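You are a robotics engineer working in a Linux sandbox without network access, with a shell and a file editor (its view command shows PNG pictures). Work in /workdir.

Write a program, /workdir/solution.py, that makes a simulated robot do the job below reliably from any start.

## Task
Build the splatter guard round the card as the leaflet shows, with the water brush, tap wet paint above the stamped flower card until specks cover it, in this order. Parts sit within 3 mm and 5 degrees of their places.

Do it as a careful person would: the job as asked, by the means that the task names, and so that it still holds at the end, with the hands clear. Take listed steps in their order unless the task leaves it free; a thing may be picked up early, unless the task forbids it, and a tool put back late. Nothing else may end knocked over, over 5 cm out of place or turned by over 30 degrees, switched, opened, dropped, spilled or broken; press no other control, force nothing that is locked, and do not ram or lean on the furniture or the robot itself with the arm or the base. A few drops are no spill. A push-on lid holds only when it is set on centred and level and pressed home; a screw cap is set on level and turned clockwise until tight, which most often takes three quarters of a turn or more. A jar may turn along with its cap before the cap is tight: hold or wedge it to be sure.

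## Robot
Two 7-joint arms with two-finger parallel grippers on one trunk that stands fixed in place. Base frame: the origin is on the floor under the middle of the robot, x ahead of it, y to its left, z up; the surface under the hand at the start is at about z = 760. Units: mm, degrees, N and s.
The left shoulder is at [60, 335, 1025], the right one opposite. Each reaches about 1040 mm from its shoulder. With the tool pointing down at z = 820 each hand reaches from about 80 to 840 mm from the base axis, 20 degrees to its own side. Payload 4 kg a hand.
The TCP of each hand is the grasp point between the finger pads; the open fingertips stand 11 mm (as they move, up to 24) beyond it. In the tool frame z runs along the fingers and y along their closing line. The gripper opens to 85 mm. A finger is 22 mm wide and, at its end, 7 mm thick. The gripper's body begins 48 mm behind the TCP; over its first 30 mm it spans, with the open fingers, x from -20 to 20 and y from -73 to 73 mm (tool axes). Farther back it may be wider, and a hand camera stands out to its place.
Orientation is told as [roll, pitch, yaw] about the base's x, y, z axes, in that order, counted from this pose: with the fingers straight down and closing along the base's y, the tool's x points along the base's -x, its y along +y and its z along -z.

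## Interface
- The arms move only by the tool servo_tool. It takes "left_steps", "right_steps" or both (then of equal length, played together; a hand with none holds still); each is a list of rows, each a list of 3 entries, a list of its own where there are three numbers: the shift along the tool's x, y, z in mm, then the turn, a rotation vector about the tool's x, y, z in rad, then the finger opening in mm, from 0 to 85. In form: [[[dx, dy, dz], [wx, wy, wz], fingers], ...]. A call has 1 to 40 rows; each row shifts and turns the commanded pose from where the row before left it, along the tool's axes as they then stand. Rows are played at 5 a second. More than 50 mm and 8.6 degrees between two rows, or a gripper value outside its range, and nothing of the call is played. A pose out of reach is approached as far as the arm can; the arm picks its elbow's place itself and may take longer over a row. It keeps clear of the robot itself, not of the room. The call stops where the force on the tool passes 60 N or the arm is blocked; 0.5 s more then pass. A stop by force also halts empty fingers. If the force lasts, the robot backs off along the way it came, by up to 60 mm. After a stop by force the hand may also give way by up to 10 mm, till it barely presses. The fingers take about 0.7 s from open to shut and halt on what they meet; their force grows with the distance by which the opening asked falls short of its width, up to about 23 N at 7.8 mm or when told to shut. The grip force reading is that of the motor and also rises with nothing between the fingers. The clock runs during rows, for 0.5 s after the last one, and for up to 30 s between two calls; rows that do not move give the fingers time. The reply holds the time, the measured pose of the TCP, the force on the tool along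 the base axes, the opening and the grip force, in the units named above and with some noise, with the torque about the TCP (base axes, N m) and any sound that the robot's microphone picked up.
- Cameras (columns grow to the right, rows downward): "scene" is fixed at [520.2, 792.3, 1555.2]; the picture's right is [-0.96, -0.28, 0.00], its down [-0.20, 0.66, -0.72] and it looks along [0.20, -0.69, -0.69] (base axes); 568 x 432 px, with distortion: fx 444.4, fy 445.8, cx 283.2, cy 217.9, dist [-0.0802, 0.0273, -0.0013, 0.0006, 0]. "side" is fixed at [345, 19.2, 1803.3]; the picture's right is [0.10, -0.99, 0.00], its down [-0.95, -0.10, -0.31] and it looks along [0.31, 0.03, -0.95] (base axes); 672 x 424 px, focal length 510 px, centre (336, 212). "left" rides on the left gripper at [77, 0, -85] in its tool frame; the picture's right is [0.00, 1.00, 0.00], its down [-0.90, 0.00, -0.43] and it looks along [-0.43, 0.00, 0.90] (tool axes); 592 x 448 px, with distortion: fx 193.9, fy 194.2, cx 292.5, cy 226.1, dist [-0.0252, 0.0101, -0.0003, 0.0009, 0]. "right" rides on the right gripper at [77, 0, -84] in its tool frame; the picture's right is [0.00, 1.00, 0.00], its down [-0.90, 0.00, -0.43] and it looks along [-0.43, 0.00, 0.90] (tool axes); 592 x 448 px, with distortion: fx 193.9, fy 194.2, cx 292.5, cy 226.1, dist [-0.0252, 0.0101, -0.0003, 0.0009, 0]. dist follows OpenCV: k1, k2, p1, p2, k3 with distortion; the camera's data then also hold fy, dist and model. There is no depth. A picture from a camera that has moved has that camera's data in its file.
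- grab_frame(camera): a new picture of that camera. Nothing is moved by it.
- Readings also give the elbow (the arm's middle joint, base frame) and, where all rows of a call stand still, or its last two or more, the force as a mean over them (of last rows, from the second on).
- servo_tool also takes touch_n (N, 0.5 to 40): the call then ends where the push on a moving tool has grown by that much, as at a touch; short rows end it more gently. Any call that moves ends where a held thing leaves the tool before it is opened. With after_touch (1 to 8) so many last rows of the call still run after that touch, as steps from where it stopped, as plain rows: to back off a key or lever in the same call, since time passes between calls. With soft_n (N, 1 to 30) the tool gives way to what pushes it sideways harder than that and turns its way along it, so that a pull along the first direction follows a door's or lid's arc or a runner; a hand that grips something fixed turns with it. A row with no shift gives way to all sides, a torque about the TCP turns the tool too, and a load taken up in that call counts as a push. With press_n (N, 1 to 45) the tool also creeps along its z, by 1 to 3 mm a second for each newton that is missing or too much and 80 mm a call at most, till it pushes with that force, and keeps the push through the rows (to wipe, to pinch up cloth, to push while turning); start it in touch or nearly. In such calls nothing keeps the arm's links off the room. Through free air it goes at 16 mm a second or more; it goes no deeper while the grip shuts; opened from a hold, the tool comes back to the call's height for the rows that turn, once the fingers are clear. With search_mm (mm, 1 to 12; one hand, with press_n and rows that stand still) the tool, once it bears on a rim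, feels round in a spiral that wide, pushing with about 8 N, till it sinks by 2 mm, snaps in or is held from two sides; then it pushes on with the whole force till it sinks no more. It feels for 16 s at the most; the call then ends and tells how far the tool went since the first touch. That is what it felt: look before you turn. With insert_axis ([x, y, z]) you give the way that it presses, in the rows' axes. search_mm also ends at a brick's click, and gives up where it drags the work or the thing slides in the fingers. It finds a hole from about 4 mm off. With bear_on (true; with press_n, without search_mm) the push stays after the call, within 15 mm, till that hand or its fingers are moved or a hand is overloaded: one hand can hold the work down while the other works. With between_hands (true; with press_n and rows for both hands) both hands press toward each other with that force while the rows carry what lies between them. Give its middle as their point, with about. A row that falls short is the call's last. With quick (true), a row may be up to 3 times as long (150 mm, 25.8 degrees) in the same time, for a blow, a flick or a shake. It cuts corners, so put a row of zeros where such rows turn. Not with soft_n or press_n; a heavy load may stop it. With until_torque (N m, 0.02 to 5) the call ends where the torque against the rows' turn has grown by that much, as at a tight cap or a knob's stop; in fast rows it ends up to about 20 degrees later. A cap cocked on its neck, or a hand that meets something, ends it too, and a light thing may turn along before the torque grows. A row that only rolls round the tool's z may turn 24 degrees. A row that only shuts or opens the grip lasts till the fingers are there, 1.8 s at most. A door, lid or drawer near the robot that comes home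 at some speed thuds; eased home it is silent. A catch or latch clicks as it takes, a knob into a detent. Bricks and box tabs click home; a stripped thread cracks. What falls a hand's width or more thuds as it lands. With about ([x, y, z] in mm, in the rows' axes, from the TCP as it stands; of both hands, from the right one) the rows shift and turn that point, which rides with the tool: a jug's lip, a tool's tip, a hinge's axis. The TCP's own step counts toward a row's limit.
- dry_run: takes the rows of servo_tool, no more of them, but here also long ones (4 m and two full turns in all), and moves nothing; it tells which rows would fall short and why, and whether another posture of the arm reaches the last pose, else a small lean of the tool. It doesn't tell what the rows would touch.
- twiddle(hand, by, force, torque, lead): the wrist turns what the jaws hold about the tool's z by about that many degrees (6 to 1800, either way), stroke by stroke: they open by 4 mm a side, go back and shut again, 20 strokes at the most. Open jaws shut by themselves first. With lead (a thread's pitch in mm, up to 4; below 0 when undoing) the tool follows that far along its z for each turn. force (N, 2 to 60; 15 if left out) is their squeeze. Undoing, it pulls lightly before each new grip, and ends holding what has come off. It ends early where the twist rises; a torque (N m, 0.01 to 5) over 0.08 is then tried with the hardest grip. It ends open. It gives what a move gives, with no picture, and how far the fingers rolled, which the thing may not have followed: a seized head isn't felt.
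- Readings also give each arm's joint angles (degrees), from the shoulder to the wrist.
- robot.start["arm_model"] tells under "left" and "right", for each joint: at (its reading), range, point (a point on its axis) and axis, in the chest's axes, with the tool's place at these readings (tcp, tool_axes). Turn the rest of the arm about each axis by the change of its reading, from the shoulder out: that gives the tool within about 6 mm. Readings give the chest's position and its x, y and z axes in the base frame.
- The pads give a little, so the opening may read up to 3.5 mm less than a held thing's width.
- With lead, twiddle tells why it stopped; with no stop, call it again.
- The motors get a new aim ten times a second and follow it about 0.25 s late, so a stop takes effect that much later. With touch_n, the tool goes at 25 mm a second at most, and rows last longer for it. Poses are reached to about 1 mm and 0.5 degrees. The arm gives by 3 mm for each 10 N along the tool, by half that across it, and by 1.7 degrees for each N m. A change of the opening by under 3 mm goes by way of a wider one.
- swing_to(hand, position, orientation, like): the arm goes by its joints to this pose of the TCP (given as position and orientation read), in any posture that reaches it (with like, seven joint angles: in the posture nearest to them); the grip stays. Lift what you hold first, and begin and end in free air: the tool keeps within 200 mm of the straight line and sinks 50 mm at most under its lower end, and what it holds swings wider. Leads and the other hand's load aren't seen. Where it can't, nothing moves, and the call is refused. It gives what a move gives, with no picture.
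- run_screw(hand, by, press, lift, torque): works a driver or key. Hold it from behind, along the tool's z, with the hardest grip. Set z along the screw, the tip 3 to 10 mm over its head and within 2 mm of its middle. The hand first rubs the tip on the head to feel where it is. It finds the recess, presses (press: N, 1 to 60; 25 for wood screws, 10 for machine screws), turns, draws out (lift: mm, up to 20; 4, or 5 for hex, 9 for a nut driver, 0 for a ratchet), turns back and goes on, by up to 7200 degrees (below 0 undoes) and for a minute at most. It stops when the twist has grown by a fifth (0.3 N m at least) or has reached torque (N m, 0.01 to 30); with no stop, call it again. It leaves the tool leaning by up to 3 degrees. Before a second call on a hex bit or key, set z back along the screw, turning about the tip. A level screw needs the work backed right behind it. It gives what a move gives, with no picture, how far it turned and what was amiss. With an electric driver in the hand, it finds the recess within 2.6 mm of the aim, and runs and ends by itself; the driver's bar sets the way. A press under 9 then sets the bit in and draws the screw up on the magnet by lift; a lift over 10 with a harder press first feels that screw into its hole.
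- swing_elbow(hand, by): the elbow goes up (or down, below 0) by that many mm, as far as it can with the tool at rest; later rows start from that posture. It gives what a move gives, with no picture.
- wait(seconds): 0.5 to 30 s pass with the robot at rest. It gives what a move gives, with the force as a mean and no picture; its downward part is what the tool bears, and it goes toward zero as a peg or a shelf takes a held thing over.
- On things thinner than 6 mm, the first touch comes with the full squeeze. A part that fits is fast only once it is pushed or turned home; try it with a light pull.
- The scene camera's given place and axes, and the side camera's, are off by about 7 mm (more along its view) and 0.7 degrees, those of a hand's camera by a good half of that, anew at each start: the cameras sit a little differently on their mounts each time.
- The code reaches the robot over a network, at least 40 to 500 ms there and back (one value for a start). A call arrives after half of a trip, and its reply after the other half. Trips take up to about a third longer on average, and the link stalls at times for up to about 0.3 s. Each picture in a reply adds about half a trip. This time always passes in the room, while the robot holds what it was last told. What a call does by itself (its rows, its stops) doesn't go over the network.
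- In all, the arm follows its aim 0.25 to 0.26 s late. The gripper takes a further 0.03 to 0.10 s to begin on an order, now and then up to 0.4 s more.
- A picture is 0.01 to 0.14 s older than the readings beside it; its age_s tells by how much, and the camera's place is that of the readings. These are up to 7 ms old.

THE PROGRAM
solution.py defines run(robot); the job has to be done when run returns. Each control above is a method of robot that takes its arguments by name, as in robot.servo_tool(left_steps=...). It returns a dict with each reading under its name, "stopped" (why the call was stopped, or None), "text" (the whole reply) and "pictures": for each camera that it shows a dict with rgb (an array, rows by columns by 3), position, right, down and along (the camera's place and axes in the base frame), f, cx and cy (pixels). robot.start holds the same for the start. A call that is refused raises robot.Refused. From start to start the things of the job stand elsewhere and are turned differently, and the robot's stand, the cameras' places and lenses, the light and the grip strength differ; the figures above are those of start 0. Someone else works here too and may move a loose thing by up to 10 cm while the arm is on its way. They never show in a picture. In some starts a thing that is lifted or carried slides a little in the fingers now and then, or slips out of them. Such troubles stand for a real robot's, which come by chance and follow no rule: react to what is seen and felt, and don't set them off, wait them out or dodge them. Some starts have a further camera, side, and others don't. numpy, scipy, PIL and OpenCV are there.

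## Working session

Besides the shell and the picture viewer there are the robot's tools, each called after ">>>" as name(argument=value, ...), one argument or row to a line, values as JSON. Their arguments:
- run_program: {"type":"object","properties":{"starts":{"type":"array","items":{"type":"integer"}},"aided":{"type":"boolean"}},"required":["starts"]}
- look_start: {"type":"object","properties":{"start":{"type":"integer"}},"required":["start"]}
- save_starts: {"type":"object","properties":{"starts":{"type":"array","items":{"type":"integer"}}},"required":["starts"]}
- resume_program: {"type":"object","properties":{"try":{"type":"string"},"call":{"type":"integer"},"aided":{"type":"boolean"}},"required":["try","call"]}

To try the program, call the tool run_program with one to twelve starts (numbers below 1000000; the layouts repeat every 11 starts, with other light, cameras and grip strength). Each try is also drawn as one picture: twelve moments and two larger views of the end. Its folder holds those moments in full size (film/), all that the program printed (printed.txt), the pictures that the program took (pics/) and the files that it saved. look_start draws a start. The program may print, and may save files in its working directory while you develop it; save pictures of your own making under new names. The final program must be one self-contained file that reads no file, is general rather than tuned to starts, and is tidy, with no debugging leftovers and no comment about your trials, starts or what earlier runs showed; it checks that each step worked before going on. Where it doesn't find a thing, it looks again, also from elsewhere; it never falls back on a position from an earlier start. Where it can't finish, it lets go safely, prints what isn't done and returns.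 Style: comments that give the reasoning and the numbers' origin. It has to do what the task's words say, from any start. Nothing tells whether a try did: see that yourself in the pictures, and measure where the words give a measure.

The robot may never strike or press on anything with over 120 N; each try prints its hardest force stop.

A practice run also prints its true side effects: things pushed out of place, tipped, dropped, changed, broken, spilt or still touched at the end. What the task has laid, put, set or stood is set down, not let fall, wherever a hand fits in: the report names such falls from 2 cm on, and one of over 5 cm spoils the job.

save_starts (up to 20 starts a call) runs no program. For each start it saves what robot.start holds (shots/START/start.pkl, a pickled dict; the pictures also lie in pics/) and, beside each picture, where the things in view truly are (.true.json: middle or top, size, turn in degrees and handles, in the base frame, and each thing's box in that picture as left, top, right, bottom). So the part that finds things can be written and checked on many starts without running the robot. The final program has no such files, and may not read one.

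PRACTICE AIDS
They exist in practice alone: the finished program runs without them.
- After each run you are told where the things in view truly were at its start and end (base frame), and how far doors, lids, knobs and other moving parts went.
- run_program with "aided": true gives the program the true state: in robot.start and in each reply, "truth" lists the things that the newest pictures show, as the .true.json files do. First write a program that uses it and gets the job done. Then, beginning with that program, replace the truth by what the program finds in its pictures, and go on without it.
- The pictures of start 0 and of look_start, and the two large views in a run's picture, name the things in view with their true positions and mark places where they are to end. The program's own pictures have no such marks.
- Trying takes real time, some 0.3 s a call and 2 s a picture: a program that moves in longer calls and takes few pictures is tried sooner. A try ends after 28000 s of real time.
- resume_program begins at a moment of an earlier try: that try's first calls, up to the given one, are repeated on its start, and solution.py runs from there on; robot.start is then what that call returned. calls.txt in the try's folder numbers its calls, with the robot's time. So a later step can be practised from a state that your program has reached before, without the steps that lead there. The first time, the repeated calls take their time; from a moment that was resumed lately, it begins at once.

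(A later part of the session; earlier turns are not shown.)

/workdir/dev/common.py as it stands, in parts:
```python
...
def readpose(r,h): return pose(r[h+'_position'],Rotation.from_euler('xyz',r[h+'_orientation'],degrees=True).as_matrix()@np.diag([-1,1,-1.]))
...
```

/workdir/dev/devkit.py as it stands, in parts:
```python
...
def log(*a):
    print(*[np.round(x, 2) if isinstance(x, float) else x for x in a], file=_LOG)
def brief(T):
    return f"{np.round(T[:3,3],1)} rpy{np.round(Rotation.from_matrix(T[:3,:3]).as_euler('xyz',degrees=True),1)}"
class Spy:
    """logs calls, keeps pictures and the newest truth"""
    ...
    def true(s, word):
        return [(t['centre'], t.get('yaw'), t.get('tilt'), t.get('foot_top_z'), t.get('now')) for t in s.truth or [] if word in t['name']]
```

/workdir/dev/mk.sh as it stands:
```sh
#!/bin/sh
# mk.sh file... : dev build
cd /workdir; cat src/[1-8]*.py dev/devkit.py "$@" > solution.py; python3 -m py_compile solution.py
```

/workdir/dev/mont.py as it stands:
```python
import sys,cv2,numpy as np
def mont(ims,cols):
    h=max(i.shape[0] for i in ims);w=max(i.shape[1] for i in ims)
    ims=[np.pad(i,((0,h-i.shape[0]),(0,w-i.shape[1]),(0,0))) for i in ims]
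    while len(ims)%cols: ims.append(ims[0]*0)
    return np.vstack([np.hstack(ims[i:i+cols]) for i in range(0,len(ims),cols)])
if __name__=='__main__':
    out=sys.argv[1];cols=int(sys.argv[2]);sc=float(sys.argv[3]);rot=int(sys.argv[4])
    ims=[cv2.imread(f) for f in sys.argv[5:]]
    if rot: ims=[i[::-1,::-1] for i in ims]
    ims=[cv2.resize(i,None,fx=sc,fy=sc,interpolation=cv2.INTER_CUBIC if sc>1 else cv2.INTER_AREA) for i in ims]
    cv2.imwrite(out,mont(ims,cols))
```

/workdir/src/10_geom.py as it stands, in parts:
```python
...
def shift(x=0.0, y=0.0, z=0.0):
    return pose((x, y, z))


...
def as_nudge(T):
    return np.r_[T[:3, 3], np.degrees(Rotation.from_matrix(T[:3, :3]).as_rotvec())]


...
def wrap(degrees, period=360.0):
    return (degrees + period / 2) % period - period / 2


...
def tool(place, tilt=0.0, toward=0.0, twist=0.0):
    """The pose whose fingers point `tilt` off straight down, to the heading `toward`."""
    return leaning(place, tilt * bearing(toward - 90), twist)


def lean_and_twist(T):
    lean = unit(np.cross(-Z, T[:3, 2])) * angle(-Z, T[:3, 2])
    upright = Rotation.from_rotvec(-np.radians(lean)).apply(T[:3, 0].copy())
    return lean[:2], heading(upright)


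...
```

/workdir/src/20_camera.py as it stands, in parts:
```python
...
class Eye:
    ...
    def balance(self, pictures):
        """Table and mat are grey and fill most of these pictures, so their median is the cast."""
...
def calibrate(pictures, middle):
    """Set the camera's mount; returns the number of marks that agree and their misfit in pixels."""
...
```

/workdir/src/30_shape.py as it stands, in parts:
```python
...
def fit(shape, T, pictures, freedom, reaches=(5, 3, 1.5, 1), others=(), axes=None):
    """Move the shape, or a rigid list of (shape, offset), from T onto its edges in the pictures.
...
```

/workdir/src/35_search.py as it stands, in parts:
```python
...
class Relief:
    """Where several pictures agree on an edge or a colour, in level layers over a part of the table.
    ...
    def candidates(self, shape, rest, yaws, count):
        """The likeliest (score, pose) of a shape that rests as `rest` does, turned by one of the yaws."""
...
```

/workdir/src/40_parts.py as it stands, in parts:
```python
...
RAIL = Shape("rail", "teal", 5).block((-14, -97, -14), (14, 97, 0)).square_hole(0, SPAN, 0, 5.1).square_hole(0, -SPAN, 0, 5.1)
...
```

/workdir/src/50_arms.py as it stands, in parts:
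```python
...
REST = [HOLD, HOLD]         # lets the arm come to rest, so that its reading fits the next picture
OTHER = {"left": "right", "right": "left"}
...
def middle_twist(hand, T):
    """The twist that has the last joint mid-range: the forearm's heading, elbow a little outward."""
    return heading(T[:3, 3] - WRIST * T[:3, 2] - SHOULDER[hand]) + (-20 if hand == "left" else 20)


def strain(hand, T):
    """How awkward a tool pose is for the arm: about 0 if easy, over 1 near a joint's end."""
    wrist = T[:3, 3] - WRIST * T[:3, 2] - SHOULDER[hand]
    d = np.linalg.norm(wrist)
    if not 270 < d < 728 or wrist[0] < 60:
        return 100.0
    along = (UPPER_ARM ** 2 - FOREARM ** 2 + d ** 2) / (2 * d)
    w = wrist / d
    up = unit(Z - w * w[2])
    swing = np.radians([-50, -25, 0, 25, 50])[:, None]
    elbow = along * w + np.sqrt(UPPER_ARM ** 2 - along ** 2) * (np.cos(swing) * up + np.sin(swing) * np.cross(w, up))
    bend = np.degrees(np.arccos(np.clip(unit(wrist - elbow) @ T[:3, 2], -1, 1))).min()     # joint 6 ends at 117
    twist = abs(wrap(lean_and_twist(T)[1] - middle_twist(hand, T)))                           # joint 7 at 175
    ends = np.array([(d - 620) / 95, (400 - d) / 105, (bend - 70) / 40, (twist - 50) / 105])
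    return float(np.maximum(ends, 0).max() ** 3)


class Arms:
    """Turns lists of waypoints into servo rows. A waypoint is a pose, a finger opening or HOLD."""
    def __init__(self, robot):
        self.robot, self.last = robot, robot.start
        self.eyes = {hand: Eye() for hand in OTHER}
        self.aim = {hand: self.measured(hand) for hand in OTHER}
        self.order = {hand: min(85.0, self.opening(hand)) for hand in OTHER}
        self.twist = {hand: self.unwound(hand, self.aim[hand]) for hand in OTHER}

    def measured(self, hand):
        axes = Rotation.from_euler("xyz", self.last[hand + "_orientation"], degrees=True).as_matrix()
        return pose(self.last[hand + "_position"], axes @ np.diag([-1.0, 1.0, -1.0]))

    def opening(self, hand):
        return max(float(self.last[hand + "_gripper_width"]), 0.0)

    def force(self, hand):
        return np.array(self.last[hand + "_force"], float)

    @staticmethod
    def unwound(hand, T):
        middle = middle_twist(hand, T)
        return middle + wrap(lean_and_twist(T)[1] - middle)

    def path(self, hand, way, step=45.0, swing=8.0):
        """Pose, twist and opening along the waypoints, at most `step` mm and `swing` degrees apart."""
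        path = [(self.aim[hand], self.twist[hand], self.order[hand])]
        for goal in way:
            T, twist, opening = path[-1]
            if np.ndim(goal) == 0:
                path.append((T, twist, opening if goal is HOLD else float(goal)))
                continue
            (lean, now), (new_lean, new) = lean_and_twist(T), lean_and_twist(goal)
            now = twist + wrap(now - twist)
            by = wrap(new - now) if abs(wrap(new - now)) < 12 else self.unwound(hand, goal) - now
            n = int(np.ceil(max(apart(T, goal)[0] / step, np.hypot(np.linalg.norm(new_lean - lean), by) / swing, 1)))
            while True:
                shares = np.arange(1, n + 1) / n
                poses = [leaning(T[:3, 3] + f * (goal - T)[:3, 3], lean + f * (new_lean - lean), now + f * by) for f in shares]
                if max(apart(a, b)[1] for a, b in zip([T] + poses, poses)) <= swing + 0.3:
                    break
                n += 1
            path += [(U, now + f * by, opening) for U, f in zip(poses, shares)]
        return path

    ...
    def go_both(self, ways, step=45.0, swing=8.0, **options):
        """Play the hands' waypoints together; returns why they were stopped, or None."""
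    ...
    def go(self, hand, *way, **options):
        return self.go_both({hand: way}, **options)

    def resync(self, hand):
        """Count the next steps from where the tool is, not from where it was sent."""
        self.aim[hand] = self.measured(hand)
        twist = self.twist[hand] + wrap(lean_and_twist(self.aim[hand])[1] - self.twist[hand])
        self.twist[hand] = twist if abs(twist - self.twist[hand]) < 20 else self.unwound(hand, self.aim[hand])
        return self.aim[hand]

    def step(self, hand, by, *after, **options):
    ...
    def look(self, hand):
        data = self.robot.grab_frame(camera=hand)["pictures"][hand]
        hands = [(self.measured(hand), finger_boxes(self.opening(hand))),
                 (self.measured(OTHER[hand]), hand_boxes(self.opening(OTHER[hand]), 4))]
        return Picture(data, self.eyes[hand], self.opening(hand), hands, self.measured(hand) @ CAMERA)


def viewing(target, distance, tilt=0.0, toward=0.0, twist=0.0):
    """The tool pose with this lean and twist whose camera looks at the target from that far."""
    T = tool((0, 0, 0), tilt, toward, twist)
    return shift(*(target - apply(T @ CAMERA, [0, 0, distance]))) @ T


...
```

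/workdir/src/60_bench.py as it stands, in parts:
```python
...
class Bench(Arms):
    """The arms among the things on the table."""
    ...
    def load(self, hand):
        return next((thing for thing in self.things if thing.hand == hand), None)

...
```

View /workdir/view/a.png

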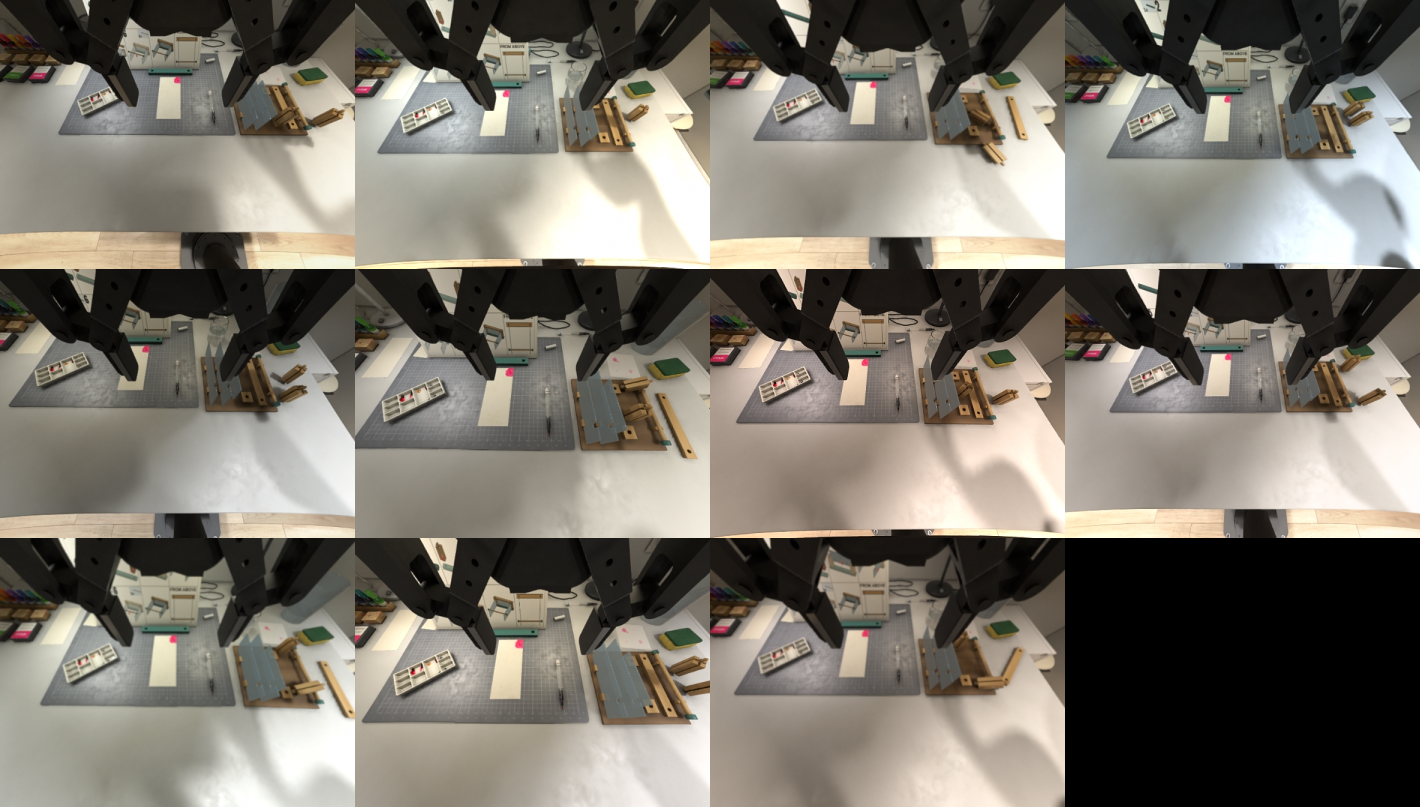

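```bash
cd /workdir; cat > /tmp/q.py <<'EOF'
exec(open('/workdir/dev/common.py').read())
for d in sorted(glob.glob('/workdir/shots/*'),key=lambda s:int(s.split('/')[-1])):
    r=pickle.load(open(d+'/start.pkl','rb'))
    print(d.split('/')[-1],[(int(r[h+'_joint angles'][6]),int(Arms.unwound(h,readpose(r,h))-middle_twist(h,readpose(r,h))),r[h+'_orientation']) for h in OTHER],list(r['pictures']))
EOF
python3 /tmp/q.py | awk 'NR%3==0'; python3 -c "
import json
for n in (5,8,10):
    x=json.load(open(f'/workdir/shots/{n}/pics/000_right.true.json'))
    x=x if isinstance(x,list) else x['things']
    for t in x:
        if 'post' in t['name']: print(n,t)
"; grep -n "cal\|refit" runs/008_start0/log.txt | head -20;  head -30 runs/008_start0/log.txt | cut -c1-250
```

```text
2 [(140, -127, [0.0, 0.0, 0.0]), (-151, 162, [0.0, -0.1, 0.0])] ['scene', 'right', 'left', 'side']
5 [(141, -134, [0.0, 0.0, 0.0]), (143, 142, [0.0, -0.1, 0.0])] ['scene', 'right', 'left', 'side']
8 [(155, -146, [0.0, 0.0, 0.0]), (142, 142, [0.0, -0.1, 0.0])] ['scene', 'right', 'left', 'side']
11 [(145, -132, [0.0, 0.0, 0.0]), (145, 149, [0.0, -0.1, -0.1])] ['scene', 'right', 'left', 'side']
14 [(137, -129, [0.0, 0.0, 0.0]), (-150, 172, [0.0, -0.1, 0.0])] ['scene', 'right', 'left', 'side']
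17 [(141, -133, [0.0, 0.0, 0.0]), (-150, 163, [0.0, -0.1, 0.0])] ['scene', 'right', 'left', 'side']
20 [(140, -127, [0.0, 0.0, 0.0]), (143, 159, [0.0, -0.1, -0.1])] ['scene', 'right', 'left', 'side']
24 [(138, -128, [0.0, 0.0, 0.0]), (138, 152, [0.0, -0.1, -0.1])] ['scene', 'right', 'left', 'side']
44 [(140, -138, [0.0, 0.0, 0.0]), (143, 145, [0.0, 0.0, -0.1])] ['scene', 'right', 'left', 'side']
57 [(143, -131, [0.0, 0.0, 0.0]), (142, 154, [0.0, 0.0, 0.0])] ['scene', 'right', 'left', 'side']
5 {'name': 'grooved post', 'centre': [562.0, -167.0, 810.0], 'size': [28.0, 28.0, 83.0], 'yaw': 177.0, 'tilt': 0, 'foot_top_z': [769.0, 852.0], 'box': [311, 236, 327, 261]}
5 {'name': 'grooved post', 'centre': [663.0, -213.0, 796.0], 'size': [28.0, 28.0, 83.0], 'yaw': -179.0, 'tilt': 63, 'foot_top_z': [764.0, 828.0], 'box': [283, 268, 312, 290]}
8 {'name': 'grooved post', 'centre': [520.0, -170.0, 795.0], 'size': [28.0, 28.0, 83.0], 'yaw': 9.0, 'tilt': 67, 'foot_top_z': [765.0, 825.0], 'box': [298, 217, 331, 241]}
8 {'name': 'grooved post', 'centre': [669.0, -153.0, 810.0], 'size': [28.0, 28.0, 83.0], 'yaw': 10.0, 'tilt': 0, 'foot_top_z': [769.0, 852.0], 'box': [312, 270, 327, 297]}
10 {'name': 'grooved post', 'centre': [500.0, -216.0, 799.0], 'size': [28.0, 28.0, 83.0], 'yaw': -10.0, 'tilt': 54, 'foot_top_z': [763.0, 834.0], 'box': [320, 195, 352, 214]}
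10 {'name': 'grooved post', 'centre': [657.0, -153.0, 812.0], 'size': [28.0, 28.0, 83.0], 'yaw': -90.0, 'tilt': 0, 'foot_top_z': [771.0, 854.0], 'box': [347, 257, 361, 283]}
22:cal left (294, 0.1853098210938637) [ 0.51 -4.69  3.59  0.23  0.02 -0.2 ]
23:cal right (121, 0.2443463504774258) [-3.15 -2.22  1.66 -0.25 -0.13 -0.53]
24:  refit rail [875.6 278.8 777. ] rpy[-0.  0. -0.] moved [-0.35 -0.25 -0.04 -0.    0.01 -0.03] score 0.86
25:  refit board [686.8 -85.2 769.1] rpy[0.3 0.  0. ] moved [-0.2  -0.25  0.06  0.28  0.    0.05] score 0.69
26:  refit post [ 617.1 -103.4  810.7] rpy[ -0.   -0.  -89.8] moved [ 0.38  0.07 -0.27 -0.01 -0.03  0.22] score 0.86
27:  refit post [ 618.2 -248.7  799.7] rpy[ -0.   -0.  -38.1] moved [ 0.59 -0.44 -0.27 -0.04 -0.01 -0.14] score 0.86
28:  refit long panel [691.1  15.  805.5] rpy[-0.1  0.   0. ] moved [ 0.07  0.05 -0.01 -0.07  0.    0.01] score 0.83
29:  refit long panel [691.2 -23.1 805.3] rpy[-0.1 -0.   0.1] moved [ 0.16 -0.07 -0.16 -0.05 -0.04  0.06] score 0.88
30:  refit short panel [687.2 -61.3 798.3] rpy[-0.1  0.   0.1] moved [ 0.22 -0.27 -0.24 -0.07  0.    0.13] score 0.89
31:  refit brace [ 687.2 -150.5  773.9] rpy[-0.   0.   0.1] moved [ 0.23 -0.52 -0.07 -0.05  0.    0.09] score 0.79
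32:  refit rod [ 687.2 -186.3  785.8] rpy[-0.  0. -0.] moved [ 0.22 -0.3  -0.21 -0.    0.   -0.02] score 0.73
33:  refit brush [709.8 116.  769.6] rpy[   0.     0.1 -179.8] moved [ 0.19 -0.01  0.12  0.    0.06  0.17] score 0.85
34:SAVED a call 21
39:  refit post [ 616.9 -103.4  810.8] rpy[ -0.   -0.  -89.9] moved [-0.02 -0.18  0.04  0.   -0.   -0.14] score 0.87
52:  refit post [876.2 356.3 834. ] rpy[ 0.9  0.8 -0.2] moved [ 0.02 -0.1   0.91  1.09  1.   -0.16] score 0.6
60:  refit post [875.9 359.3 820.1] rpy[ 0.2  0.3 -0.2] moved [-0.01  0.02  0.03 -0.03  0.15 -0.1 ] score 0.44
64:SAVED b call 42
#1 t3.1  L9 [645.1, 359.1, 997.4] F[0.0, -0.5, 0.0] w85.1 q[-10, 42, -17, 56, 11, 84, 166] R9 [645.0, -3.2, 1020.0] F[-1.0, 0.9, 0.6] w85.3 q[29, 66, -46, 1, 46, 113, 140]   
#2 pic left 
#3 pic right 
#4 t6.7  L12 [605.4, 328.9, 921.2] F[-0.1, -1.0, 0.6] w85.1 q[0, 24, 0, 111, 1, 15, 99] R12 [605.2, -31.8, 941.5] F[0.0, -0.5, -0.4] w85.3 q[24, 34, -21, 90, 48, 42, 29]   
#5 pic left 
#6 pic right 
#7 t9.4  L9 [645.8, 319.2, 980.2] F[0.3, -0.5, 0.0] w85.1 q[28, 47, 28, 58, 10, 83, 61] R9 [646.7, -40.6, 1001.3] F[-0.6, 0.2, -0.2] w85.3 q[-4, 50, -43, 56, 5, 70, 46]   
#8 pic left 
#9 pic right 
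#10 t12.1  L9 [645.3, 298.7, 899.8] F[0.0, 0.0, -0.4] w85.1 q[37, 57, 41, 62, 1, 75, 10] R9 [647.4, -61.3, 919.1] F[0.3, 0.1, -0.5] w85.3 q[-7, 52, -34, 67, -9, 57, 11]   
#11 pic left 
#12 pic right 
#13 t14.7  L12 [647.0, 383.1, 929.6] F[0.4, 0.3, 0.2] w85.1 q[3, 45, 25, 63, -25, 78, 30] R12 [646.8, 20.6, 948.3] F[0.1, 0.6, -1.2] w85.3 q[32, 70, -7, 4, 12, 109, -23]  {'right hand out of reach, approached as far as the arm can': 'row 6 (row 6: jo
#14 pic left 
#15 pic right 
#16 t18.2  L11 [625.7, 399.5, 890.0] F[-1.2, -0.2, -0.6] w85.1 q[-4, 34, 23, 102, -60, 42, 16] R11 [625.6, 37.9, 910.4] F[0.5, 0.3, 0.4] w85.3 q[53, 51, 17, 60, 18, 62, -101]   
#17 pic left 
#18 pic right 
#19 t20.7  L8 [675.5, 336.6, 959.4] F[0.5, 0.5, -0.6] w85.1 q[34, 40, 60, 91, -53, 50, -49] R8 [675.9, -22.2, 981.3] F[0.5, 0.6, -0.6] w85.3 q[41, 41, 18, 66, 1, 53, -120]   
#20 pic left 
#21 pic right 
cal left (294, 0.1853098210938637) [ 0.51 -4.69  3.59  0.23  0.02 -0.2 ]
cal right (121, 0.2443463504774258) [-3.15 -2.22  1.66 -0.25 -0.13 -0.53]
  refit rail [875.6 278.8 777. ] rpy[-0.  0. -0.] moved [-0.35 -0.25 -0.04 -0.    0.01 -0.03] score 0.86
  refit board [686.8 -85.2 769.1] rpy[0.3 0.  0. ] moved [-0.2  -0.25  0.06  0.28  0.    0.05] score 0.69
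  refit post [ 617.1 -103.4  810.7] rpy[ -0.   -0.  -89.8] moved [ 0.38  0.07 -0.27 -0.01 -0.03  0.22] score 0.86
  refit post [ 618.2 -248.7  799.7] rpy[ -0.   -0.  -38.1] moved [ 0.59 -0.44 -0.27 -0.04 -0.01 -0.14] score 0.86
  refit long panel [691.1  15.  805.5] rpy[-0.1  0.   0. ] moved [ 0.07  0.05 -0.01 -0.07  0.    0.01] score 0.83
  refit long panel [691.2 -23.1 805.3] rpy[-0.1 -0.   0.1] moved [ 0.16 -0.07 -0.16 -0.05 -0.04  0.06] score 0.88
  refit short panel [687.2 -61.3 798.3] rpy[-0.1  0.   0.1] moved [ 0.22 -0.27 -0.24 -0.07  0.    0.13] score 0.89
```

```bash
cd /workdir; python3 - <<'EOF'
import re
p='src/50_arms.py'; s=open(p).read()
s=s.replace('''        self.aim = {hand: self.measured(hand) for hand in OTHER}
        self.order = {hand: min(85.0, self.opening(hand)) for hand in OTHER}
        self.twist = {hand: self.unwound(hand, self.aim[hand]) for hand in OTHER}
''','''        self.order = {hand: min(85.0, self.opening(hand)) for hand in OTHER}
        self.aim, self.twist = {}, {}
        for hand in OTHER:
            self.resync(hand)
''')
s=s.replace('''    @staticmethod
    def unwound(hand, T):
        middle = middle_twist(hand, T)
        return middle + wrap(lean_and_twist(T)[1] - middle)

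''','')
s=s.replace('''def strain(hand, T):''','''def unwound(hand, T, last_joint=0.0):
    """The pose's twist, give or take whole turns, that goes best with this angle of the last joint."""
    near = middle_twist(hand, T) + (-last_joint if hand == "left" else last_joint)
    return near + wrap(lean_and_twist(T)[1] - near)


def strain(hand, T):''')
s=s.replace("self.unwound(hand, goal)","unwound(hand, goal)")
s=s.replace('''        twist = self.twist[hand] + wrap(lean_and_twist(self.aim[hand])[1] - self.twist[hand])
        self.twist[hand] = twist if abs(twist - self.twist[hand]) < 20 else self.unwound(hand, self.aim[hand])
        return self.aim[hand]
''','''        self.twist[hand] = unwound(hand, self.aim[hand], self.last[hand + "_joint angles"][6])
''')
open(p,'w').write(s)
EOF
cat > dev/collect.py <<'EOF'
VIEWS = [(150, 0, 0, 0, 0, 990), (100, 30, 0, -40, -30, 920), (70, 30, 90, 0, -40, 980), (20, 35, 90, 0, -60, 900), (0, 35, -90, 0, 80, 950), (-50, 30, -30, -20, 40, 890), (-90, 25, 0, 30, -20, 960)]
def within_reach(hand, T):
    return min((shift(-back) @ T for back in range(0, 200, 20)), key=lambda U: max(strain(hand, U), 0.7))
def run(robot):
    s=Bench(Spy(robot))
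    ps=[s.look(h) for h in OTHER]
    for p in ps: p.eye.balance([p])
    T=Relief(ps,(500,-350),(1050,650),4).candidates(RAIL,shift(z=777),range(-45,46,3),1)[0][1]
    s.home=fit(RAIL,T,ps,(6,20,2,.2,.2,3),(16,10,5,3,2))[0]; log(brief(s.home))
    pics={h:[] for h in OTHER}; c={'left':s.home[:3,3]+[-230,80,0],'right':s.home[:3,3]+[-230,-280,0]}
    for tw,tilt,tow,dx,dy,z in VIEWS:
        s.go_both({'left':[within_reach('left',tool([c['left'][0]+dx,c['left'][1]+dy,z],tilt,tow,-tw))]+REST,'right':[within_reach('right',tool([c['right'][0]+dx,c['right'][1]+dy,z+20],tilt,tow,tw))]+REST})
        for h in OTHER: pics[h].insert(0,s.look(h))
    for h in OTHER:
        s.eyes[h].balance(pics[h]); log('cal',h,calibrate(pics[h],c[h]+[40,0 if h=='left' else 150,0]),as_nudge(s.eyes[h].mount))
    target=s.home[:3,3]+[-200,-470,10]
    for d in (-135,-45,45,135):
        Ts=[viewing(target,230,tilt,0,20+d) for tilt in (0,15,30,45)]
        s.go('right',min(Ts,key=lambda U:max(strain('right',U),.7)),*REST); s.look('right')
    pickle.dump(dict(eyes={h:(e.mount,e.gain) for h,e in s.eyes.items()},aim=s.aim,order=s.order,twist=s.twist,home=s.home,truth=robot.start['truth']),open('a.state','wb'))
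EOF
dev/mk.sh dev/collect.py
```

```text
(no output)
```

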